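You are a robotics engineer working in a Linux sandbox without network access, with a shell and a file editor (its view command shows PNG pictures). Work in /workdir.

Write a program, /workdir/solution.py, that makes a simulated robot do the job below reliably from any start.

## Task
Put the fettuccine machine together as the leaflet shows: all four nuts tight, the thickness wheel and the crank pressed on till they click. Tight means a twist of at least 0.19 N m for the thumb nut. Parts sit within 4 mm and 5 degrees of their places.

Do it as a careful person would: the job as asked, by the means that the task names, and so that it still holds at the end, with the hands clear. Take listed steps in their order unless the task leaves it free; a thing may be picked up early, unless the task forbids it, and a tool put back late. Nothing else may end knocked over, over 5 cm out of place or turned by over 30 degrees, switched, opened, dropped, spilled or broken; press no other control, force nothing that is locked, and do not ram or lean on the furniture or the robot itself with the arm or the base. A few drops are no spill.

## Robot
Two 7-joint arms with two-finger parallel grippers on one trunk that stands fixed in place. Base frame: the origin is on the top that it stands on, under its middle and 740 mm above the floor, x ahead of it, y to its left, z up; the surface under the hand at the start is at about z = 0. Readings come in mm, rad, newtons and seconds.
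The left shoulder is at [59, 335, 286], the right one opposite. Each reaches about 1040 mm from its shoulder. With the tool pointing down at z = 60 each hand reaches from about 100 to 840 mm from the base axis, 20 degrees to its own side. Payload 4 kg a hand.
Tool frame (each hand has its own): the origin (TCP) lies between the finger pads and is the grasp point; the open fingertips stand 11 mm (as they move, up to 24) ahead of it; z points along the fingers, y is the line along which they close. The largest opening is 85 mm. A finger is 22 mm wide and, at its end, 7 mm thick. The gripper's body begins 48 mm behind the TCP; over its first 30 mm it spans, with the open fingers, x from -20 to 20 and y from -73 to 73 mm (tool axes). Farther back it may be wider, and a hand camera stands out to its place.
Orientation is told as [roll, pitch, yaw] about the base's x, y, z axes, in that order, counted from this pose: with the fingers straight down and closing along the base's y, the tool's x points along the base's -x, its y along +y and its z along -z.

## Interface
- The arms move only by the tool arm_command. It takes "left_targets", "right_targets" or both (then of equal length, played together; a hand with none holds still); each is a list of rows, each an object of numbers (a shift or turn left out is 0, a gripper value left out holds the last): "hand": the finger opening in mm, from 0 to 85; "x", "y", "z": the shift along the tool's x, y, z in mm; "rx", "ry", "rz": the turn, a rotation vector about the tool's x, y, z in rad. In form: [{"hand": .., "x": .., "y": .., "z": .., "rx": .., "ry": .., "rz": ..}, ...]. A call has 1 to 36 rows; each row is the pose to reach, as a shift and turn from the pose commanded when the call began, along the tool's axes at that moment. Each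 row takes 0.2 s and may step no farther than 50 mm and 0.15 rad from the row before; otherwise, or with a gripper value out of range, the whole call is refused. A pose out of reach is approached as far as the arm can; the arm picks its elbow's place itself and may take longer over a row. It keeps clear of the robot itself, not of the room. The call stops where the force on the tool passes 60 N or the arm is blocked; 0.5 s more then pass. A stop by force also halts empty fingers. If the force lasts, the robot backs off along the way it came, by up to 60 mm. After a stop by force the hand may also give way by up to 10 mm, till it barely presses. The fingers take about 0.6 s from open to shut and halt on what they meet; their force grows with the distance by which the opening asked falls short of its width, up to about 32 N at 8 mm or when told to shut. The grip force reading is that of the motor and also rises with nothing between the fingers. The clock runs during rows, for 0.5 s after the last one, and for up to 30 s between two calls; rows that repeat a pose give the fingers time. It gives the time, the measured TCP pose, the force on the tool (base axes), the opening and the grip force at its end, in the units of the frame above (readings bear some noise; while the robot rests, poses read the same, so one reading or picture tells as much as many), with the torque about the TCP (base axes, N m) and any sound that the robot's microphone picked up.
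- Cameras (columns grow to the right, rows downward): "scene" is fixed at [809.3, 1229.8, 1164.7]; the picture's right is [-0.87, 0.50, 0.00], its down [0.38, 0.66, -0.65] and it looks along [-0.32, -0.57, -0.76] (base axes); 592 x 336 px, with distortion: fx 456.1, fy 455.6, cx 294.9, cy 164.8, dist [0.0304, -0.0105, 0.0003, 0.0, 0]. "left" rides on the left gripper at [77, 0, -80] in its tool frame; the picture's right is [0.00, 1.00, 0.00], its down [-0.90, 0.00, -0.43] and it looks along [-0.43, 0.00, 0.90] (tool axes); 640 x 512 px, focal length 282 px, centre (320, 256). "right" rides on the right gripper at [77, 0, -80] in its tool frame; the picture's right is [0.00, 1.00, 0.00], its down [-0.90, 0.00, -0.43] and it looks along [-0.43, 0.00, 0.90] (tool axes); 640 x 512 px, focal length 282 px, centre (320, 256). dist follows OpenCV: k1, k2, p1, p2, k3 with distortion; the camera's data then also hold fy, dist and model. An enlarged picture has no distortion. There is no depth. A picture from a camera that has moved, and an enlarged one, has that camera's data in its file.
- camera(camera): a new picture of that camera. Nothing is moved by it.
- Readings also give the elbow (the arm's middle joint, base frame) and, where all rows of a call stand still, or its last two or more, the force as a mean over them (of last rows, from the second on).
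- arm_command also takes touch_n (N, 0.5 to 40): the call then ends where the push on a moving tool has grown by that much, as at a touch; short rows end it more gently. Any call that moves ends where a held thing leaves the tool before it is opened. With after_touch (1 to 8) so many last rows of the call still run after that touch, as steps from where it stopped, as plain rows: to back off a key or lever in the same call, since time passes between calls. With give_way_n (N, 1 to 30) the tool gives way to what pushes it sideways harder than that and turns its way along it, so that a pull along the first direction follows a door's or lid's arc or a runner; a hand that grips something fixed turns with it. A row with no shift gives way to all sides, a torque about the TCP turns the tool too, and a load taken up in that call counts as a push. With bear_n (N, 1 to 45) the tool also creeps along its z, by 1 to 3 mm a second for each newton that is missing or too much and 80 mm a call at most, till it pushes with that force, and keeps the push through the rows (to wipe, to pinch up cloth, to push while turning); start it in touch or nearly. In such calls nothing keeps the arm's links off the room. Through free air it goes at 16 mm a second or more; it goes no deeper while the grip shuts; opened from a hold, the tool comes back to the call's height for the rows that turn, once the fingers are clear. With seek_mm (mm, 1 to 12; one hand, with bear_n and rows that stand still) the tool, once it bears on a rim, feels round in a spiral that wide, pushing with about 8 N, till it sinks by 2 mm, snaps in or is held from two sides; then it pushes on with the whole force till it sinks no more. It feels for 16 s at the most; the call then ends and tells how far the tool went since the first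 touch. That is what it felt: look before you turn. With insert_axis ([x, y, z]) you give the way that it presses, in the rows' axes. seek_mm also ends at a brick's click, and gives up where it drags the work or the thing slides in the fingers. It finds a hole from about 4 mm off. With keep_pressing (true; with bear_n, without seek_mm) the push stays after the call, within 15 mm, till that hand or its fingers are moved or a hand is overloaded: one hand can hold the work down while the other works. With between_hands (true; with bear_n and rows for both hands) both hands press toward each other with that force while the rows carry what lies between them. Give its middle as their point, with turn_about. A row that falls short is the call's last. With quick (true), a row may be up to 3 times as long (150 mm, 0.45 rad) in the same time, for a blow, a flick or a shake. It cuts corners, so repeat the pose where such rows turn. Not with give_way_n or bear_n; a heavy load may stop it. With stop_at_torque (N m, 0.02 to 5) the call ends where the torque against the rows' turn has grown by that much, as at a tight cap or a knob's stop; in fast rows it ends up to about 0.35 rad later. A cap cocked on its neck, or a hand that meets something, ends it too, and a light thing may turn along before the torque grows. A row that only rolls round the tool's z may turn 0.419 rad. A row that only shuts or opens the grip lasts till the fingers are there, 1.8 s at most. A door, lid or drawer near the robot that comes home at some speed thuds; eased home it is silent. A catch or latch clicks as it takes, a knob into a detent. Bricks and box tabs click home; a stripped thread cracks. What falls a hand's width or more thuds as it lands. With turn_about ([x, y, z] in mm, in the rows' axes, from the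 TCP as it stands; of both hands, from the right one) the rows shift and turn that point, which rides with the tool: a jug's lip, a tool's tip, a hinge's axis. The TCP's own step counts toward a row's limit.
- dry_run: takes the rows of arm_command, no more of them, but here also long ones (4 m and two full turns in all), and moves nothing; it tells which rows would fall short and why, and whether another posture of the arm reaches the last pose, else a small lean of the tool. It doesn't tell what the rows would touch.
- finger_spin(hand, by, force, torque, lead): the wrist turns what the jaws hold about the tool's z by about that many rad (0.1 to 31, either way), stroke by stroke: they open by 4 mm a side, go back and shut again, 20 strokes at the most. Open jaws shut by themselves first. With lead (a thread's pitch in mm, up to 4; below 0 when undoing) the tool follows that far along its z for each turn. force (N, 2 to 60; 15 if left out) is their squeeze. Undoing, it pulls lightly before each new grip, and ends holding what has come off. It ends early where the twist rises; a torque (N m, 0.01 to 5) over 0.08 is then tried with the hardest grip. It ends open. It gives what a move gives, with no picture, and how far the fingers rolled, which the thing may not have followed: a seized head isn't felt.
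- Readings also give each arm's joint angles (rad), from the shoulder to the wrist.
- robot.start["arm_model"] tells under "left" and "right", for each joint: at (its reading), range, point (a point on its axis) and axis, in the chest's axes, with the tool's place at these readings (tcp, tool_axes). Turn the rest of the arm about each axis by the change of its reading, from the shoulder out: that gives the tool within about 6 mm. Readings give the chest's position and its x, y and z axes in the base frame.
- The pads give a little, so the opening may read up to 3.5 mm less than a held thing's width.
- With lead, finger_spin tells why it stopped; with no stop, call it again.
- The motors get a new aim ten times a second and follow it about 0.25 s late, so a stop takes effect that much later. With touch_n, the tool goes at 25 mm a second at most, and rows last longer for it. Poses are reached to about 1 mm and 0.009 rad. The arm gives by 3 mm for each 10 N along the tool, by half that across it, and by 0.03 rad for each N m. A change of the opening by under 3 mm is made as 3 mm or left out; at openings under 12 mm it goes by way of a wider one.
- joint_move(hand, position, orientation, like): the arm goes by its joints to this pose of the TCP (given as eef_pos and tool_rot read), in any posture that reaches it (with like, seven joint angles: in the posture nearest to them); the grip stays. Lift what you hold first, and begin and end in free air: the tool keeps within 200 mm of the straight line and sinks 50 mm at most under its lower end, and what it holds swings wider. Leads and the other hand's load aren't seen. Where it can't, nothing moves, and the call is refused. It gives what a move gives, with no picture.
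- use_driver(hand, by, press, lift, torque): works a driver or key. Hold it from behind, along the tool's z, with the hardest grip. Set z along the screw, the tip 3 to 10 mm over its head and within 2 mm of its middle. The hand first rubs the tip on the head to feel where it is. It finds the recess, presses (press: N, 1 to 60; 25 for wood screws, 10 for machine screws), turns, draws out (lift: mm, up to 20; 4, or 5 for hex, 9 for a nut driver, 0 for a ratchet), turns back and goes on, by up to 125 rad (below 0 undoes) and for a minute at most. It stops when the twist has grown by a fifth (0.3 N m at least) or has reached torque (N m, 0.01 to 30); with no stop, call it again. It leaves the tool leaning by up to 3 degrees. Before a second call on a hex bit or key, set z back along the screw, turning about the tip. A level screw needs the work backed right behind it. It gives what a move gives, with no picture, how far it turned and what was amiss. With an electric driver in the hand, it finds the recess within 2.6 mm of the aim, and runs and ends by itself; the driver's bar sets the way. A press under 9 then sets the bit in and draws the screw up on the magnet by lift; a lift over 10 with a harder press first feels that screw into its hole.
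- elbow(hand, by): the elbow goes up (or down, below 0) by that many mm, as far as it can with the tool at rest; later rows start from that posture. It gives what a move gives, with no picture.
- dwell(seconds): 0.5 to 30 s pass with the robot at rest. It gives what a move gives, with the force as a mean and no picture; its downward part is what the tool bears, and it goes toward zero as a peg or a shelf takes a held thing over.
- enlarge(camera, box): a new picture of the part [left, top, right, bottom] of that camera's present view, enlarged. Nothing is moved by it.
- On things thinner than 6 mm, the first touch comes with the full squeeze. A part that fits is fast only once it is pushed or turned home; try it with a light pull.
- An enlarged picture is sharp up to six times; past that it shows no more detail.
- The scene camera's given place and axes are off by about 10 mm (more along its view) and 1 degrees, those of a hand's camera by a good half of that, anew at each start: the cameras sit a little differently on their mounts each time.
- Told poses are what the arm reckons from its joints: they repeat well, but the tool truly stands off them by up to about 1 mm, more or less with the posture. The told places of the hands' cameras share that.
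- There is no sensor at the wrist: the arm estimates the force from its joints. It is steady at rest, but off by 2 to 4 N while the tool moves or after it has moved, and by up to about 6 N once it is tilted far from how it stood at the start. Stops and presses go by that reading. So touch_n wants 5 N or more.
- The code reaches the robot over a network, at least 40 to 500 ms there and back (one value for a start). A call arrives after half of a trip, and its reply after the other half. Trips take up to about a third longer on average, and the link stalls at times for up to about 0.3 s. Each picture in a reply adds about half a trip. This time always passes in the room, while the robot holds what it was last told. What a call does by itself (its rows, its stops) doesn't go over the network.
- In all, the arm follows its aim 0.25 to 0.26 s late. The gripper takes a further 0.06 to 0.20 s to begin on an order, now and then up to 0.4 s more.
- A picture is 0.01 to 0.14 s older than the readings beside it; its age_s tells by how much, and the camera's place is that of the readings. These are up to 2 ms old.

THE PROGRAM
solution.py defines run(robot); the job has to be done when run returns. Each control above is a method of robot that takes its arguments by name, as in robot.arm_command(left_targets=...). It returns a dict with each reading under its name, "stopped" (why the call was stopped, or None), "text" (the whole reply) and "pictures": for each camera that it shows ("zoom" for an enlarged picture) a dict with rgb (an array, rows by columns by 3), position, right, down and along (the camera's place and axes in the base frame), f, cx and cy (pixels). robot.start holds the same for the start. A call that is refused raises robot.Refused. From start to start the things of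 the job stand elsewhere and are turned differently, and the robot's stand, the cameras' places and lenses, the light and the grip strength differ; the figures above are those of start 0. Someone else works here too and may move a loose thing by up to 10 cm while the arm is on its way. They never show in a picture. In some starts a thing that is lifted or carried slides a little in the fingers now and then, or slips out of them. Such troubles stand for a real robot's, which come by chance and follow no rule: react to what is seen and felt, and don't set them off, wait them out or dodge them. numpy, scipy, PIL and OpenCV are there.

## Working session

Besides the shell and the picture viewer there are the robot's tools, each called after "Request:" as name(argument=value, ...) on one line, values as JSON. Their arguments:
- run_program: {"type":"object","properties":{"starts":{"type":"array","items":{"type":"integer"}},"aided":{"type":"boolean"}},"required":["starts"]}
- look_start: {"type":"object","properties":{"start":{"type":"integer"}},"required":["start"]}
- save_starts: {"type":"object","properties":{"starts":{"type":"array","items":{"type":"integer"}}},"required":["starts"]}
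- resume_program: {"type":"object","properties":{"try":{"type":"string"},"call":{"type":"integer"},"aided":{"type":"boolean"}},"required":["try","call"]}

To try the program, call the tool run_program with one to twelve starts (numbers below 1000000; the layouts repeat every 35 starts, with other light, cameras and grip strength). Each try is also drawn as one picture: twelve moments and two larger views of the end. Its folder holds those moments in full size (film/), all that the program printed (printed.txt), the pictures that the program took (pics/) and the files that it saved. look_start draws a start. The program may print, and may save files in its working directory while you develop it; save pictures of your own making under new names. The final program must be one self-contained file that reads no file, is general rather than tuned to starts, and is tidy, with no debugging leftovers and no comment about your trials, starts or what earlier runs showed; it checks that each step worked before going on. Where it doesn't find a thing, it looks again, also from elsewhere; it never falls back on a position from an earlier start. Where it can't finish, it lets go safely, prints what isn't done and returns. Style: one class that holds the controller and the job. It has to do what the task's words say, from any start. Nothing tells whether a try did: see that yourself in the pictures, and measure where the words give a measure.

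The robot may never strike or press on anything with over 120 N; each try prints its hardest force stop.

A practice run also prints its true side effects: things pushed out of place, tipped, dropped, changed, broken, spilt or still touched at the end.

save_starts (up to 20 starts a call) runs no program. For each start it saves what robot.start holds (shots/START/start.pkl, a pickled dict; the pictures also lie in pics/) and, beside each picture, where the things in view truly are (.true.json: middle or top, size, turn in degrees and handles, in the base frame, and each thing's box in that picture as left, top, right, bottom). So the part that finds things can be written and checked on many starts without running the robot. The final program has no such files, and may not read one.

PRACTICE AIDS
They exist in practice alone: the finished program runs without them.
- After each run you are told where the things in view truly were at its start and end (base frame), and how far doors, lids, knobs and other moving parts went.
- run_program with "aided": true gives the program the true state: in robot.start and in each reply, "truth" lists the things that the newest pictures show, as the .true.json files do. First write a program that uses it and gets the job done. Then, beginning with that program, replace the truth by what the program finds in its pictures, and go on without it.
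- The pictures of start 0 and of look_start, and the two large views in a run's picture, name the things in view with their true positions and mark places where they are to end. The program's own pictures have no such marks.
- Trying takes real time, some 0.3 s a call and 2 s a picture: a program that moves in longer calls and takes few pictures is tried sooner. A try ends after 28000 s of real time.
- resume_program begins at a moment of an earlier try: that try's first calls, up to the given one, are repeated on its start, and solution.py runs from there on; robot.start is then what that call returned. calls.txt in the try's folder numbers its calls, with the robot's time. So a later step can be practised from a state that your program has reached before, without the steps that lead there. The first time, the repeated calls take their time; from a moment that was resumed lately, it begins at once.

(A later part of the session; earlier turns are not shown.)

```bash
cd /workdir; ls; ls runs | tail; wc -l src/*
```

```text
pics
runs
shots
solution.py
src
start0
tmp
tools
025_start3
025_start4
026_start0
026_start10
026_start3
026_start5
026_start6
026_start7
026_start8
026_start9
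   77 src/a_head.py
  120 src/b_solids.py
   59 src/b_z_arm.py
  130 src/c_models.py
  170 src/d_vision.py
   83 src/d_z_search.py
  146 src/g_control.py
  403 src/h_job.py
 1188 total
```

```bash
cd /workdir; cat src/h_job.py
```

```text
    def machine(self, but=None):
        """The shape of the frame with the parts in it."""
        return join(NOTHING, *(moved(part.shape, self.frame @ pose) for part, pose in [(FRAME, np.eye(4))] + self.built
                               if part is not but))

    def near_machine(self, point):
        return np.linalg.norm((point - self.frame[:3, 3])[:2]) < 190

    def spot(self, view, part, middle):
        """The likeliest pose of a loose part near a point on the table or on the machine, after its likeness."""
        machine, found = self.machine(), [(0, shift(*middle))]
        heights = (90, 115, 135) if middle[2] > 60 else (0, 11) if self.near_machine(middle) else (0,)

        def rated(pose):
            body = moved(part.shape, pose)
            borne = body.points[:, 2].min() < 30 or clash(moved(body, shift(z=-9)), machine, 0)
            return borne * (not clash(body, machine, 3)) * recognition(view, part, pose, machine.solids), pose

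        for rest in (shift(z=height) @ rest for height in heights for rest in part.rests):
            for _, pose in search(view, part, rest, middle, 130, 4):
                pose = align([view], part, settle(view, part, pose, 3, others=machine.solids), machine.solids)
                found += map(rated, slipped(part, pose))
        return max(found, key=first)

    def survey(self):
        """Note about where the parts lie, to either side of the frame."""
        for middle, parts in (((310, 0, 20), (SMOOTH, CHUTE)), ((330, 670, 20), (DISH, BAR, NUT, WHEEL, CRANK))):
            view = self.look(middle, 420, 1.3)
            for part in parts:
                self.places[part.name] = search(view, part, part.rests[0], middle, 230, 1)[0][1][:3, 3]
        self.places[SHORT.name] = self.places[LONG.name] = self.places[SMOOTH.name]
        self.places[COMB.name] = self.places[CHUTE.name] + [30, 0, 0]

    def find(self, part):
        """A picture that shows the part, and its pose. The search begins where it was lost or last seen."""
        spots = [self.places[part.name]]
        on_machine = carry(self.frame, (-10, 0, 120))
        if self.lost is not None:
            spots = [on_machine] * int(self.near_machine(self.lost)) + [self.lost * [1, 1, 0]] + spots
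        table = [np.array([x, y, 0]) for x in (220, 420) for y in range(-100, 901, 200)]
        spots += sorted(table + [on_machine], key=lambda spot: np.linalg.norm(spot - spots[0]))
        self.grip(max(self.opening(), 60))
        for heading in (180, 250):
            for middle in spots:
                for _ in range(2):
                    view = self.look(middle + [0, 0, 15], 300, 1.5, heading * DEG, (25 if part is COMB else 10) * DEG)
                    score, pose = self.spot(view, part, middle)
                    if score > LIKELY and np.linalg.norm((pose[:3, 3] - middle)[:2]) < 100:
                        return view, pose
                    if score < 0.8 * LIKELY:
                        break
                    middle = np.r_[pose[:2, 3], middle[2]]
        raise RuntimeError("it is not to be seen")

    # ------------------------------------------------------------ the frame

    def find_frame(self):
        middle = (330, 310, 100) if self.frame is None else carry(self.frame, (-20, 0, 100))
        whole = FRAME._replace(shape=join(FRAME.shape, *(moved(part.shape, pose) for part, pose in self.built)))
        for heading, distance in ((180, 380), (240, 400), (120, 440)):
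            view = self.look(middle, distance, 1.3, heading * DEG)
            fits = [settle(view, whole, pose, 5, 14) for _, pose in search(view, whole, np.eye(4), middle, 170, 3)]
            score, pose = max(((edge_score(view, whole.shape, pose)[0], pose) for pose in fits), key=first)
            if score > 0.4:
                self.frame = flat(*pose[:2, 3], 0, yaw_of(pose))
                return view
        raise RuntimeError("the frame is not to be seen")

    def calibrate(self, view):
        """Learn from several views of the frame how the camera sits on the hand."""
        middle = carry(self.frame, (-20, 0, 100))
        views = [view] + [self.look(middle, distance, zoom, heading * DEG, slant * DEG) for distance, zoom, heading, slant
                           in ((300, 1.4, 80, 12), (230, 1.1, 180, -8), (300, 1.4, 280, 12))]
        p = fit(views, FRAME.shape, lambda p, k: (views[k].camera @ nudge(p[6:]), self.frame @ nudge(p[:6])),
                [8, 8, 0.3, 1e-4, 1e-4, 0.05, 6, 6, 8, 0.012, 0.012, 0.012], (14, 10, 7, 5, 3, 2, 1.5, 1.2))
        self.frame, self.mount = self.frame @ flat(*p[:2], 0, p[5]), nudge(p[6:])

    def face_frame(self):
        """Slide the frame to the middle between the trays and turn its crank side to the left, a little at a time."""
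        goal = np.array([340, (self.places[BAR.name][1] + self.places[CHUTE.name][1]) / 2 + 35, 0])
        for _ in range(16):
            middle = carry(self.frame, (-20, 0, 0))
            slide, spin = goal - middle, wrap(90 * DEG - yaw_of(self.frame))
            if np.linalg.norm(slide) < 20 and abs(spin) < 8 * DEG:
                return
            try:
                self.drag_frame(middle, slide, np.clip(spin, -0.9, 0.9) if np.linalg.norm(slide) < 45 else 0.0)
            except RuntimeError as mishap:
                print(f"frame: {mishap}")
            self.grip(85)
            self.rise()
            self.find_frame()
        raise RuntimeError("the frame does not follow the hand")

    def drag_frame(self, middle, slide, spin):
        """Hold the frame by its gearbox, slide it, then turn it about its middle."""
        lag = np.sign(spin) * min(6 * DEG, abs(spin))       # the fingers give by so much before the frame turns
        slides = [shift(*slide * t) for t in np.linspace(0, 1, int(np.linalg.norm(slide) / 6) + 2)]
        turns = [shift(*middle + slide) @ turn(Z, spin * t) @ shift(*-middle)
                 for t in np.linspace(0, 1, int(abs(spin) / 0.06) + 2)]
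        gearbox, plans = self.frame @ shift(-121, 0, CHEEK_TOP - 12), []
        for lean in (0, 12, 24, 34):
            for flip in (0, np.pi):
                grasp = turn(Y, lean * DEG) @ turn(Z, flip) @ DOWN @ shift(z=-5)
                path = [m @ gearbox @ grasp for m in slides]
                path += [m @ gearbox @ turn(Z, lag * min(k / 3, 1)) @ grasp for k, m in enumerate(turns)]
                plans.append((min(self.ease(*path[::6], path[-1]), 0.2) - lean / 1000, path))
        path = max(plans, key=first)[1]
        self.grip(82)
        self.travel(shift(z=60) @ path[0])
        if self.feel(path[0], touch=8) > 4 or abs(self.grip(0) - 59) > 5:
            raise RuntimeError("the fingers do not get at the gearbox")
        self.play(path)

    def follow_frame(self, view):
        """Refresh the frame's pose from a close picture; gives whether it is still about where it was."""
        others = self.machine(but=FRAME).solids
        if self.part:
            others = np.concatenate([others, moved(self.part.shape, view.tool @ self.held).solids])
        fits = [settle(view, FRAME, self.frame, 0.7, reach, others, reach / 4) for reach in (6, 20)]
        (score, count), pose = max(((edge_score(view, FRAME.shape, pose, others), pose) for pose in fits), key=first)
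        if score > 0.35 and count > 150:
            self.frame = pose
        return score > 0.3 or count <= 150

    # ------------------------------------------------------------ handling a part

    def fits(self, tool, opening):
        """Whether the hand gets to this pose from above without meeting the table or the machine."""
        hand, machine = join(finger_shape(opening), WRIST), self.machine()
        return (tool[2, 2] < -0.5 and carry(tool, hand.points)[:, 2].min() > 0
                and not any(clash(moved(hand, tool @ shift(z=-z)), machine) for z in (0, 20, 40, 60)))

    def holds(self, part, pose, seat):
        """The ways to take the part, as (turn that leaves it looking the same, grasp), best first."""
        count = min(part.symmetry[1], 8)
        ways = []
        for k, grasp in enumerate(part.grasps):
            there = min(self.ease(self.frame @ self.entry(part, seat, grasp) @ grasp), 0.3)
            ways += [(min(self.ease(pose @ twin @ grasp), there) - 0.03 * (k // 2), twin, grasp)
                     for twin in (turn(Z, 2 * np.pi * n / count) for n in range(count))
                     if there > 0 and self.fits(pose @ twin @ grasp, max(part.width + 8, 14))]
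        return [(twin, grasp) for ease, twin, grasp in sorted(ways, key=first, reverse=True) if ease > -0.06]

    def entry(self, part, seat, grasp):
        """The pose in which a part goes into its seat: the crank's arm stands so that the hand has room."""
        turns = [seat @ turn(X, a * DEG) for a in (90, -90, 120, -120) if part is CRANK]
        return next((pose for pose in turns if self.fits(self.frame @ pose @ grasp, 4)), seat)

    def pick(self, part, seat):
        view, pose = self.find(part)
        others = self.machine().solids
        for twin, grasp in self.holds(part, pose, seat)[:4]:
            self.grip(max(part.width + 8, 14))
            self.travel(pose @ twin @ grasp @ shift(z=-60))
            close = self.snap(pose[:3, 3], 1.25)
            pose = align([view, close], part, pose, others, 7)
            if likeness(close, part, pose, others) < LIKELY:
                raise RuntimeError("it is no longer where it was")
            self.move(pose @ twin @ grasp @ shift(z=-50))
            if self.feel(pose @ twin @ grasp) < 3:
                break
            self.move(self.tool() @ shift(z=-40))
        else:
            raise RuntimeError("the fingers do not get at it")
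        if abs(self.grip(0) - part.width) > min(2.0, 0.4 * part.width):
            self.grip(max(part.width, self.opening()) + 10)
            raise RuntimeError("the fingers did not close on it")
        self.part, self.taken, self.held, self.origin = part, inverse(grasp), inverse(grasp), self.tool()
        self.lift(40, stride=12)

    def put_back(self):
        """Set the part in hand down where it was taken."""
        self.travel(shift(z=45) @ self.origin)
        self.feel(self.origin)
        self.let_go()
        self.move(self.tool() @ shift(z=-50))

    def follow_part(self, view):
        """Refresh the pose of the part in the fingers: it may have slid down, and swung about the pads."""
        part, down = self.part, -view.tool[2, :3]
        swings = (0,) if part is DISH or part.symmetry[1] == ROUND else np.arange(-3, 4) * 0.08
        count = edge_score(view, part.shape, view.tool @ self.taken)[1]

        def slid(p):
            return shift(*p[2] * down + [p[0], p[1], 18]) @ turn(p[3:]) @ shift(z=-18) @ self.taken

        def tried(start):
            p = start + fit([view], part.shape, lambda p, _: (view.camera, view.tool @ slid(p + start)),
                            [0.5, 0.5, 1.5, 0.02, 0.025 if len(swings) > 1 else 1e-4, 0.01], (4, 2.5, 1.5, 1.2))
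            return likeness(view, part, view.tool @ slid(p), expected=count) - 0.004 * np.hypot(p[2], p[4] / DEG), p

        score, p = max((tried(np.array([0, 0, drop, 0, swing, 0])) for drop in (0, 4, 8, 12) for swing in swings), key=first)
        self.held = slid(p)
        return score

    def hand_for(self, pose):
        """Where the tool is when the part in hand has this pose in the frame's axes."""
        return self.frame @ pose @ inverse(self.held)

    def aim(self, pose):
        """Bring the part in hand to a pose in the frame's axes, corrected by pictures of both."""
        self.go_above(self.hand_for(pose))
        for _ in range(2):
            view = self.snap((self.tool() @ self.held)[:3, 3], 1.1)
            self.follow_part(view)
            if not self.follow_frame(view):
                raise RuntimeError("the frame has moved")
            if self.feel(self.hand_for(pose)) > 3:
                raise RuntimeError("something is in its way")

    def lower(self, seat, hover, stop=0.0, within=3.0):
        """Lower the part in hand from `hover` to `stop` above its seat."""
        self.aim(shift(z=hover) @ seat)
        if self.feel(self.hand_for(shift(z=stop) @ seat)) > within:
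            raise RuntimeError("it does not go in")
        self.let_go()
        self.move(self.tool() @ shift(z=-65))

    def let_go(self, by=3.5):
        self.part = None
        self.grip(max(self.opening() + 2 * by, 13))

    def inspect(self, part, seat):
        """How a part sits in the machine: its likeness and its step from the seat."""
        self.grip(max(self.opening(), 60))
        middle = carry(self.frame @ seat, part.shape.points.mean(0))
        heading, slant = (270, 35) if part is CRANK else (180, 22)
        view = self.look(middle, 260, 1.5, heading * DEG, slant * DEG)
        self.built.append((part, seat))
        self.follow_frame(view)
        self.built.pop()
        others = self.machine().solids

        def tried(start):
            p = fit([view], part.shape, lambda p, _: (view.camera, self.frame @ seat @ start @ nudge(p)),
                    [1.5, 1.5, 0.5 if part is DISH else 2, 0.03, 0.03, 0.02], (5, 3, 2, 1.5), others)
            return likeness(view, part, self.frame @ seat @ start @ nudge(p), others), step_of(start @ nudge(p))

        starts = [shift(z=z) for z in (0, 3, 6, 10)]
        if part is DISH:
            starts = [shift(x, y) for x in (0, -3, 3) for y in (0, -3, 3)]
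        if part is CRANK:
            starts = [turn(X, a * DEG) for a in range(-124, 125, 4)]
        return max(map(tried, starts), key=lambda c: c[0] - 0.015 * np.linalg.norm(c[1][:3]))

    def press(self, direction):
        """Push on in small steps till the part clicks."""
        for _ in range(24):
            if self.clicked or -direction @ self.now["left_ft_force"] > 42:
                break
            self.move(shift(*1.5 * direction) @ self.tool())

    # ------------------------------------------------------------ setting the parts in

    def set_dish(self, seat):
        """Down in front of the chute's guides, then back over the rim."""
        self.aim(shift(0, -25, 150) @ seat)
        for pose in (shift(0, -25, 30), shift(0, 0, 22)):
            if self.feel(self.hand_for(pose @ seat)) > 3:
                raise RuntimeError("something is in its way")
        if self.feel(self.hand_for(shift(z=-1) @ seat)) > 14:
            raise RuntimeError("it does not go in")
        self.let_go()
        self.lift(140)

    def set_roller(self, seat):
        """The fingers do not fit beside a neighbour, so such a roller is let go in the mouth of its slots."""
        self.lower(seat, 42, 19 if seat[1, 3] < max(ROLLER_Y) else 2)

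    def set_comb(self, seat):
        self.lower(seat, 37, 4)

    def set_bar(self, seat):
        self.lower(seat, 33)

    def set_nut(self, seat):
        self.lower(seat, 18, 5.5)

    def set_wheel(self, seat):
        self.lower(seat, 17, 1, 4)

    def set_chute(self, seat):
        self.lower(seat, 52, 1, 4)

    def set_crank(self, seat):
        """Push the socket home over the axle, while the right hand stands against the gearbox."""
        entry, out = self.entry(CRANK, seat, inverse(self.taken)), self.frame[:3, 0]
        self.aim(shift(x=24) @ entry)
        if self.feel(self.hand_for(shift(x=4) @ entry), touch=8) < 6:
            backing = self.frame @ shift(-138, -15, 100) @ turn(Y, -20 * DEG) @ turn(Z, np.pi) @ DOWN @ shift(-11, 0, -24)
            self.grip(0, "right")
            self.travel(shift(*-12 * out) @ backing, "right")
            self.feel(shift(*3 * out) @ backing, "right")
            self.press(-out)
            if self.clicked:
                self.let_go()
            else:
                self.move(shift(*10 * out) @ self.tool())
            self.move(shift(*-20 * out) @ self.tool("right"), "right")
            self.park_right()
        if not self.clicked:
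            self.move(shift(*25 * out) @ self.tool())
            raise RuntimeError("it does not go on")
        self.move(self.tool() @ shift(z=-60))

    # ------------------------------------------------------------ making them fast

    def tighten_nut(self, seat, step):
        """Run the nut down its stud. Once it is seen to be down, turn it as hard as the fingers can."""
        down = step[2] < 0.8
        grasp = max((self.frame @ shift(z=step[2]) @ seat @ grasp for grasp in NUT.grasps), key=self.ease)
        self.grip(NUT.width + 10)
        self.travel(shift(z=20) @ grasp)
        if self.feel(grasp) > 3:
            raise RuntimeError("the fingers do not get at it")
        if down:
            self.call("finger_spin", hand="left", by=6.3, force=60, torque=0.8)
        for _ in range(0 if down else 4):
            if self.call("finger_spin", hand="left", by=15, force=15, torque=0.3, lead=1.0):
                break
        self.lift(60)
        return down

    def press_wheel(self, seat, step):
        top = self.frame @ seat @ shift(z=20 + step[2])
        top = max((top @ turn(Z, a) @ DOWN @ shift(z=-tip_depth(0)) for a in (0, np.pi)), key=self.ease)
        self.grip(0)
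        self.travel(shift(z=10) @ top)
        self.feel(top)
        self.press(-Z)
        self.lift(60)
        return self.clicked

    def hang_crank(self, seat, step):
        """Lead the handle round till the arm hangs straight down."""
        if abs(step[3]) < 2.5 * DEG:
            return True
        flip = max((turn(Z, a) @ DOWN for a in (0, np.pi)), key=lambda flip: self.ease(self.frame @ seat @ flip))
        path = [shift(*carry(self.frame @ seat @ turn(X, angle), (58, 0, -70)) + [0, 0, 15] - self.frame[:3, 3]) @ self.frame @ flip
                for angle in np.linspace(step[3], 0, int(abs(step[3]) / 0.08) + 2)]
        self.grip(45)
        self.travel(shift(z=40) @ path[0])
        if self.feel(path[0]) < 3:
            self.grip(18)
            self.play(path)
        self.grip(45)
        self.rise()
        return False

    # ------------------------------------------------------------ the job

    def install(self, part, seat, set_in, fasten=None):
        """Fetch a part, set it in and make it fast, going back as far as needed after a mishap."""
        placed, self.clicked, self.lost, failures = False, False, None, 0
        for _ in range(10):
            try:
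                if self.part and failures >= 2:
                    self.put_back()
                if not placed:
                    if not self.part:
                        failures = 0
                        self.pick(part, seat)
                    set_in(seat)
                score, step = self.inspect(part, seat)
                placed = score > LIKELY and abs(step[2]) < (8 if part is NUT else 3)
                if not placed:
                    self.lost = carry(self.frame, seat[:3, 3])
                    print(f"{part.name}: it does not sit in its place")
                elif not fasten or fasten(seat, step):
                    self.built.append((part, seat @ nudge(step * [1, 1, 0, 0, 0, 1])))
                    return
            except RuntimeError as mishap:
                print(f"{part.name}: {mishap}")
                self.lost, failures = self.tool()[:3, 3], failures + 1
                self.rise()
                if self.near_machine(self.lost):
                    self.find_frame()
        raise RuntimeError(f"the {part.name} could not be fitted")

    def steps(self):
        """The leaflet: each part, its seat in the frame's axes, and how it is set in and made fast."""
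        yield DISH, shift(z=PLATE_TOP), self.set_dish
        for part, y in zip((SMOOTH, SMOOTH, SHORT, LONG), ROLLER_Y):
            yield part, shift(0, y, AXLE_Z), self.set_roller
        yield COMB, shift(0, COMB_Y, SLOT_FLOOR), self.set_comb
        for x in (-CHEEK_X, CHEEK_X):
            yield BAR, shift(x, 0, CHEEK_TOP), self.set_bar
        for x, y in ((-1, -1), (1, 1), (-1, 1), (1, -1)):
            yield NUT, shift(x * CHEEK_X, y * STUD_Y, BAR_TOP), self.set_nut, self.tighten_nut
        yield WHEEL, shift(PIN_X, 0, CHEEK_TOP + 1), self.set_wheel, self.press_wheel
        yield CHUTE, shift(0, GUIDE_Y, 96), self.set_chute
        yield CRANK, shift(AXLE_END - 16, ROLLER_Y[-1], AXLE_Z), self.set_crank, self.hang_crank

    def assemble(self):
        self.park_right()
        self.calibrate(self.find_frame())
        self.survey()
        self.face_frame()
        for step in self.steps():
            self.install(*step)
        self.rise()
```

```bash
cd /workdir; cat src/g_control.py src/c_models.py src/a_head.py
```

```text
# ---------------------------------------------------------------- the controller and the job

CLEAR_HEIGHT = 250.0    # with the TCP this high, whatever is carried passes over the machine
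LIKELY = 0.36           # the least likeness at which a part counts as seen


class Assembler:
    """The left hand does the work; the right one only backs the machine. A mishap is a RuntimeError."""

    def __init__(self, robot):
        self.robot = robot
        self.now = dict(robot.start)
        self.arms = robot.start["arm_model"]
        self.chest = shift(*self.now["chest position"])
        self.mount = np.eye(4)      # how the hand camera truly sits, against how it is told to sit
        self.frame = None           # the frame's pose
        self.built = []             # the parts set in so far, with their poses in the frame's axes
        self.places = {}            # for each kind of part, about where it lies
        self.lost = None            # where the hand was at the last mishap with the part at hand
        self.part = None            # the part in hand ...
        self.taken = None           # ... its pose in the tool's axes as it was taken ...
        self.held = None            # ... and as it was last seen
        self.origin = None          # where the hand took it
        self.clicked = False

    # ------------------------------------------------------------ moving

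    def call(self, control, **arguments):
        """Run one control; gives why it stopped early, if it did."""
        try:
            self.now.update(getattr(self.robot, control)(**arguments))
        except self.robot.Refused as refusal:
            raise RuntimeError(f"{control} was refused: {refusal}") from None
        self.clicked |= any(sound in self.now["text"] for sound in ("snap", "click"))
        if self.part and ("left the tool" in self.now["text"] or self.opening() < 0.35 * self.part.width):
            self.part = None
            raise RuntimeError("it slipped out of the fingers")
        return self.now["stopped"]

    def tool(self, hand="left"):
        pose = shift(*self.now[hand + "_eef_pos"])
        pose[:3, :3] = Rotation.from_euler("xyz", self.now[hand + "_tool_rot"]).as_matrix()
        return pose @ DOWN

    def opening(self, hand="left"):
        return self.now[hand + "_gripper_width"]

    def posture(self, pose, hand="left"):
        return arm_posture(self.arms[hand], inverse(self.chest) @ pose)

    def ease(self, *poses):
        """How far the left arm's joints stay from their limits over these poses."""
        return min(self.posture(pose)[1] for pose in poses)

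    def play(self, poses, hand="left", opening=None, **options):
        """Lead the tool through the poses, a row each. It may stop early only as the options ask."""
        for first in range(0, len(poses), 36):
            back = inverse(self.tool(hand))
            rows = [dict(zip(("x", "y", "z", "rx", "ry", "rz"), step_of(back @ pose).tolist()))
                    for pose in poses[first:first + 36]]
            if opening is not None:
                rows[0]["hand"] = float(opening)
            stopped = self.call("arm_command", **{hand + "_targets": rows}, **options)
            if stopped and not options:
                raise RuntimeError(stopped)
            if stopped:
                return

    def move(self, goal, hand="left", stride=25.0, **options):
        """Go straight to the goal, starting and ending gently."""
        start = self.tool(hand)
        step = step_of(inverse(start) @ goal)
        count = int(1.3 * max(np.linalg.norm(step[:3]) / stride, np.linalg.norm(step[3:]) / 0.11)) + 1
        t = np.arange(1, count + 1) / count
        self.play([start @ shift(*k * step[:3]) @ turn(step[3:], k) for k in t - np.sin(2 * np.pi * t) / 22], hand, **options)

    def feel(self, goal, hand="left", touch=6.0):
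        """Go to the goal unless something is in the way; gives the distance that is left."""
        left = np.inf
        for harder in (0, 3, 3, 3):
            self.move(goal, hand, touch_n=touch + harder)
            before, left = left, apart(self.tool(hand), goal)[0]
            if not self.now["stopped"] or left > before - 1:
                break
        return left

    def lift(self, by, hand="left", stride=25.0):
        self.move(shift(z=by) @ self.tool(hand), hand, stride)

    def rise(self, hand="left"):
        if self.tool(hand)[2, 3] < CLEAR_HEIGHT - 5:
            self.lift(CLEAR_HEIGHT - self.tool(hand)[2, 3], hand)

    def grip(self, opening, hand="left"):
        self.play([self.tool(hand)], hand, min(opening, 85))
        return self.opening(hand)

    def swing(self, goal, hand="left"):
        """Go to the goal by the joints, into the posture with the elbow up."""
        joints, spare = self.posture(goal, hand)
        if spare < 0:
            raise RuntimeError(f"the {hand} arm cannot reach {goal[:3, 3].round()}")
        angles = Rotation.from_matrix((goal @ DOWN)[:3, :3]).as_euler("xyz")
        if self.call("joint_move", hand=hand, position=goal[:3, 3].tolist(), orientation=angles.tolist(), like=joints.tolist()):
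            raise RuntimeError(self.now["stopped"])

    def go_above(self, goal, hand="left"):
        self.rise(hand)
        self.swing(shift(z=max(CLEAR_HEIGHT - goal[2, 3], 0)) @ goal, hand)

    def park_right(self):
        self.go_above(flat(330, -320, 380, -90 * DEG) @ DOWN, "right")

    def travel(self, goal, hand="left"):
        """Go to the goal by way of a height that clears everything."""
        self.go_above(goal, hand)
        if goal[2, 3] < CLEAR_HEIGHT:
            self.move(goal, hand)

    # ------------------------------------------------------------ seeing

    def snap(self, target, zoom=1.0):
        """A picture from the left hand, enlarged round the target."""
        self.call("dwell", seconds=0.5)
        tool, half = self.tool(), np.array([320, 256]) / zoom
        spot = carry(inverse(tool @ LENS @ self.mount), target)
        middle = np.clip([320, 256] + 282 * spot[:2] / spot[2], half, [640, 512] - half)
        self.call("enlarge", camera="left", box=np.r_[middle - half, middle + half].tolist())
        picture = self.now["pictures"]["zoom"]
        camera = shift(*picture["position"])
        camera[:3, :3] = Rotation.from_matrix(np.transpose([picture[k] for k in ("right", "down", "along")])).as_matrix()
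        return View(cv2.GaussianBlur(picture["rgb"].astype(np.float32), (0, 0), 0.8), picture["f"],
                    np.array([picture["cx"], picture["cy"]]) - 0.5, camera @ self.mount, tool,
                    moved(finger_shape(self.opening()), tool).solids)

    def look(self, target, distance, zoom, heading=np.pi, slant=0.0):
        """Look down at the target from that distance, the view leaning toward the heading."""
        for farther, share in ((0, 1), (40, 1), (80, 1), (0, 0), (60, 0), (120, 0)):
            eye = flat(*target, heading) @ turn(Y, -slant * share)
            goal = eye @ shift(z=distance + farther) @ turn(Y, 11 * DEG) @ DOWN @ shift(*-LENS[:3, 3])
            if self.ease(goal, shift(z=max(CLEAR_HEIGHT - goal[2, 3], 0)) @ goal) > 0.05:
                break
        self.travel(goal)
        return self.snap(target, zoom)


# ---------------------------------------------------------------- the machine and its parts

# The frame's axes: origin on the table midway between the cheeks, x toward the crank, y toward the chute.
PLATE_TOP, CHEEK_TOP, STUD_TOP, PIN_TOP, SLOT_FLOOR, BAR_TOP = 12.0, 125.0, 150.0, 136.0, 96.7, 139.0
CHEEK_X, STUD_Y, PIN_X, COMB_Y, GUIDE_Y, AXLE_END = 87.0, 80.0, -122.0, -62.0, 63.0, 117.0
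ROLLER_Y = (41.0, 15.0, -15.0, -41.0)
AXLE_Z = SLOT_FLOOR + 5
CHUTE_PLATE = shift(0, -1.8, 33.4) @ turn(X, 41.7 * DEG)        # the chute's sloping face in the chute's axes


def frame_shape():
    parts = [prism([(-95, 0), (95, 0), (95, 10.5), (93.5, PLATE_TOP), (-93.5, PLATE_TOP), (-95, 10.5)], -139, 97.5, 0),
             box((-138, -96), (-29.5, 29.5), (PLATE_TOP, CHEEK_TOP)), rod((PIN_X, 0), 3, CHEEK_TOP, PIN_TOP)]
    slots = [(COMB_Y, 2.45)] + [(y, 5.45) for y in reversed(ROLLER_Y)]
    ends = [(-92, 0)] + [(y + side * half, 1.9) for y, half in slots for side in (-1, 1)] + [(92, 0)]
    for side in (-1, 1):
        parts += [box((side * 78, side * 96), (-92, 92), (PLATE_TOP, SLOT_FLOOR)),
                  box((side * 67, side * 78), (GUIDE_Y - 2.5, GUIDE_Y + 2.5), (91.5, 96))]
        for (a, bevel_a), (b, bevel_b) in zip(ends[::2], ends[1::2]):
            tooth = [(a, SLOT_FLOOR), (b, SLOT_FLOOR), (b, CHEEK_TOP - 2.1), (b - bevel_b, CHEEK_TOP),
                     (a + bevel_a, CHEEK_TOP), (a, CHEEK_TOP - 2.1)]
            parts.append(prism(tooth, side * 78, side * 96, 0))
        for end in (-1, 1):
            jaw = [(GUIDE_Y + end * y, z) for y, z in ((2.5, 91.5), (7.8, 91.5), (7.8, 124), (3.8, 124), (2.5, 122.3))]
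            parts += [rod((side * CHEEK_X, end * STUD_Y), 2.9, CHEEK_TOP, STUD_TOP - 1),
                      prism(jaw, side * 67, side * 78, 0)]
    return fused(*parts)


def dish_shape():
    parts = [blank(box((-65, 65), (-70, 70), (0, 3)))]
    for side in (-1, 1):
        parts += [blank(box((side * 62.3, side * 64.9), (-68, 68), (0, 17.4))),
                  blank(box((-63, 63), (side * 67.3, side * 69.9), (0, 17.4)))]
        for inset, z in ((0, 17.4), (2.7, 17.4), (0.1, 0.3)):
            parts += [line((side * (65 - inset), -63, z), (side * (65 - inset), 63, z)),
                      line((-58, side * (70 - inset), z), (58, side * (70 - inset), z))]
    return join(*parts)


def roller_shape(grooved, axle_end=94.0):
    barrel = [rod((0, 0), 12.5, -76, 76, 0)]
    if grooved:
        barrel = [rod((0, 0), 10.25, -75, 75, 0, rims=False)]
        barrel += [rod((0, 0), 12.45, x - 3.25 - 1.25 * (x < -70), x + 3.25 + 1.25 * (x > 70), 0)
                   for x in 13 * np.arange(-5.5, 6)]
    return fused(rod((0, 0), 4.95, -93.5, axle_end - 0.5, 0), *barrel)


def comb_shape():
    teeth = [box((x - 2.8, x + 2.8), (-1.85, 1.85), (0.3, 11.1)) for x in 13 * np.arange(-5, 6)]
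    ends = [box((side * 73, side * 93.8), (-1.85, 1.85), (0.3, 11.1)) for side in (-1, 1)]
    ribs = [box((side * 73, side * 76), (-3.75, 3.75), (0.3, 23.7)) for side in (-1, 1)]
    return fused(box((-93.8, 93.8), (-1.85, 1.85), (11.1, 25.5)), *teeth, *ends, *ribs)


def bar_shape():
    return join(box((-10.95, 10.95), (-92, 92), (0, 13.8)), *(ring((0, y, 13.8), 3.7) for y in (-STUD_Y, STUD_Y)))


def nut_shape():
    return join(fused(rod((0, 0), 12.2, 4, 17), rod((0, 0), 9, 0, 4)), ring((0, 0, 17.4), 5.05))


def wheel_shape():
    body = fused(rod((0, 0), 14.8, 4.8, 19.9), rod((0, 0), 16.1, 3.3, 4.8), rod((0, 0), 9, 0, 3.3))
    return join(body, ring((0, 0, 20.1), 8.9))


def chute_shape():
    sloping = [box((-66, 66), (0, 76.1), (-2.5, 0))]
    sloping += [box((side * 63.2, side * 66), (13.3, 76.1), (0, 7.25)) for side in (-1, 1)]
    return fused(box((-74.8, 74.8), (-1.9, 1.9), (0, 25.8)), box((-66, 66), (-1.9, 1.9), (25.8, 33.5)),
                 moved(join(*sloping), CHUTE_PLATE))


def crank_shape():
    """The origin is the mouth of the socket; the arm hangs down."""
    return join(rod((0, 0), 9.5, 0, 24.1, 0), ring((0, 0, 0), 6.5, 0), box((19.5, 23.3), (-5.8, 5.8), (-75.8, -8)),
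                rod((0, -70), 9.5, 31, 78, 0, rims=False), rod((0, -70), 6.4, 78, 84, 0))


# A colour is a list of ranges (lowest, highest) of log brightness, warmth (red over blue) and redness.
STEEL = [((4.1, -0.02, -0.12), (9, 0.78, 0.12))]
BRASS = [((0, 0.4, -1), (9, 9, -0.11)), ((5.3, -0.1, -1), (9, 9, 0.1))]
BLACK = [((0, 0.05, -0.12), (5.3, 0.65, 0.12)), ((0, -0.3, -0.2), (3.3, 0.9, 0.2))]
WHITE = [((4.6, -0.08, -0.15), (9, 0.7, 0.12))]
RED = [((0, 0, 0.13), (9, 9, 9))]

# core: points well inside the body; symmetry: how many turns about its own x and z leave it looking the same;
# rests: the ways in which it lies, the usual one first; grasps: poses of the fingertips in its axes, best first;
# width: what the fingers hold of it.
Part = namedtuple("Part", "name shape core colour symmetry rests grasps width")
ROUND = 360


def part_of(name, shape, rests, grasps=(), width=0.0, colour=(), symmetry=(1, 1)):
    spots = np.random.default_rng(0).uniform(shape.points.min(0), shape.points.max(0), (6000, 3))
    grasps = [grasp @ turn(Z, flip) @ DOWN @ shift(z=-tip_depth(width)) for grasp in grasps for flip in (0, np.pi)]
    return Part(name, shape, spots[inside(shape.solids, spots, -0.8)][:200], colour, symmetry, rests, grasps, width)


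def symmetry_at(part, rest):
    """How many turns about the upright leave a part at rest looking the same."""
    return part.symmetry[1] if abs(rest[2, 2]) > 0.99 else 1


def roller(name, shape, colour, ends):
    return part_of(name, shape, [shift(z=23.5)], [shift(x, 0, -6) for x in (0, -26, 26)], 24.7, colour, (ROUND, ends))


ACROSS = turn(Z, 90 * DEG)
FRAME = part_of("frame", frame_shape(), [np.eye(4)])
DISH = part_of("flour dish", dish_shape(), [shift(z=4)], [shift(0, -68.65, 4.8)], 2.8, WHITE, (1, 2))
# Held 9 mm off its middle and leaning a little, the hand and its camera pass between the cheeks.
DISH.grasps[:] = [g @ shift(-9, 0, tip_depth(3)) @ turn(Y, 7 * DEG) @ shift(z=-tip_depth(3)) for g in DISH.grasps]
SMOOTH = roller("smooth roller", roller_shape(False), STEEL, 2)
SHORT = roller("short grooved roller", roller_shape(True), BRASS, 2)
LONG = roller("long grooved roller", roller_shape(True, AXLE_END), BRASS, 1)
COMB = part_of("comb", comb_shape(), [shift(z=19)], [shift(x, 0, 14) for x in (0, -26, 26)], 3.7, BLACK, (1, 2))
BAR = part_of("bearing bar", bar_shape(), [shift(z=4)], [shift(0, y, 3.5) @ ACROSS for y in (0, -25, 25)], 22, RED, (2, 2))
NUT = part_of("thumb nut", nut_shape(), [shift(z=3)], [shift(z=5)], 24.3, (), (1, ROUND))
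WHEEL = part_of("thickness wheel", wheel_shape(), [shift(z=3)], [shift(z=7.5)], 29.6, (), (1, ROUND))
CHUTE = part_of("feed chute", chute_shape(), [shift(z=z) @ turn(X, -a * DEG) for z, a in ((7, 1.8), (5, 20), (5, 58))],
                [CHUTE_PLATE @ shift(x, 40, 0.6) @ ACROSS for x in (-64.6, 64.6)], 2.8, RED)
CRANK = part_of("crank", crank_shape(), [shift(z=13.5) @ turn(X, side * 90 * DEG) for side in (1, -1)],
                [turn(X, -side * 90 * DEG) @ shift(21.4, side * 24, -5.5) @ ACROSS for side in (1, -1)], 3.8)
AXLE_TIP = rod((0, 0), 4.95, 98, AXLE_END - 0.5, 0)     # what tells the long roller from the short one
"""Puts the fettuccine machine together in the order of its leaflet.

Every part is known as a solid model. The hand camera finds a part by fitting the model's edges to a
picture: on the table before it is gripped, in the fingers before it is set in, and in the machine
afterwards. Lengths are in mm, angles in rad, and a pose is a 4 x 4 matrix.
"""
from collections import namedtuple
from functools import cache

import cv2
import numpy as np
from scipy.optimize import least_squares
from scipy.spatial.transform import Rotation

DEG = np.pi / 180
X, Y, Z = np.eye(3)


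# ---------------------------------------------------------------- poses

def shift(x=0.0, y=0.0, z=0.0):
    pose = np.eye(4)
    pose[:3, 3] = x, y, z
    return pose


def turn(axis, angle=1.0):
    pose = np.eye(4)
    pose[:3, :3] = cv2.Rodrigues(np.asarray(axis, float) * angle)[0]
    return pose


def nudge(step):
    """The pose of a shift (first three numbers) and a rotation vector (last three)."""
    return shift(*step[:3]) @ turn(step[3:6])


def step_of(pose):
    return np.r_[pose[:3, 3], Rotation.from_matrix(pose[:3, :3]).as_rotvec()]


def flat(x, y, z, yaw):
    return shift(x, y, z) @ turn(Z, yaw)


def inverse(pose):
    out = np.eye(4)
    out[:3, :3] = pose[:3, :3].T
    out[:3, 3] = -pose[:3, :3].T @ pose[:3, 3]
    return out


def carry(pose, points):
    return np.asarray(points, float) @ pose[:3, :3].T + pose[:3, 3]


def yaw_of(pose):
    return np.arctan2(pose[1, 0], pose[0, 0])


def wrap(angle):
    return (angle + np.pi) % (2 * np.pi) - np.pi


def first(items):
    return items[0]


def unit(vectors):
    return vectors / np.maximum(np.linalg.norm(vectors, axis=-1, keepdims=True), 1e-9)


def apart(a, b):
    """Distance and angle between two poses."""
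    step = step_of(inverse(a) @ b)
    return np.linalg.norm(step[:3]), np.linalg.norm(step[3:])
```

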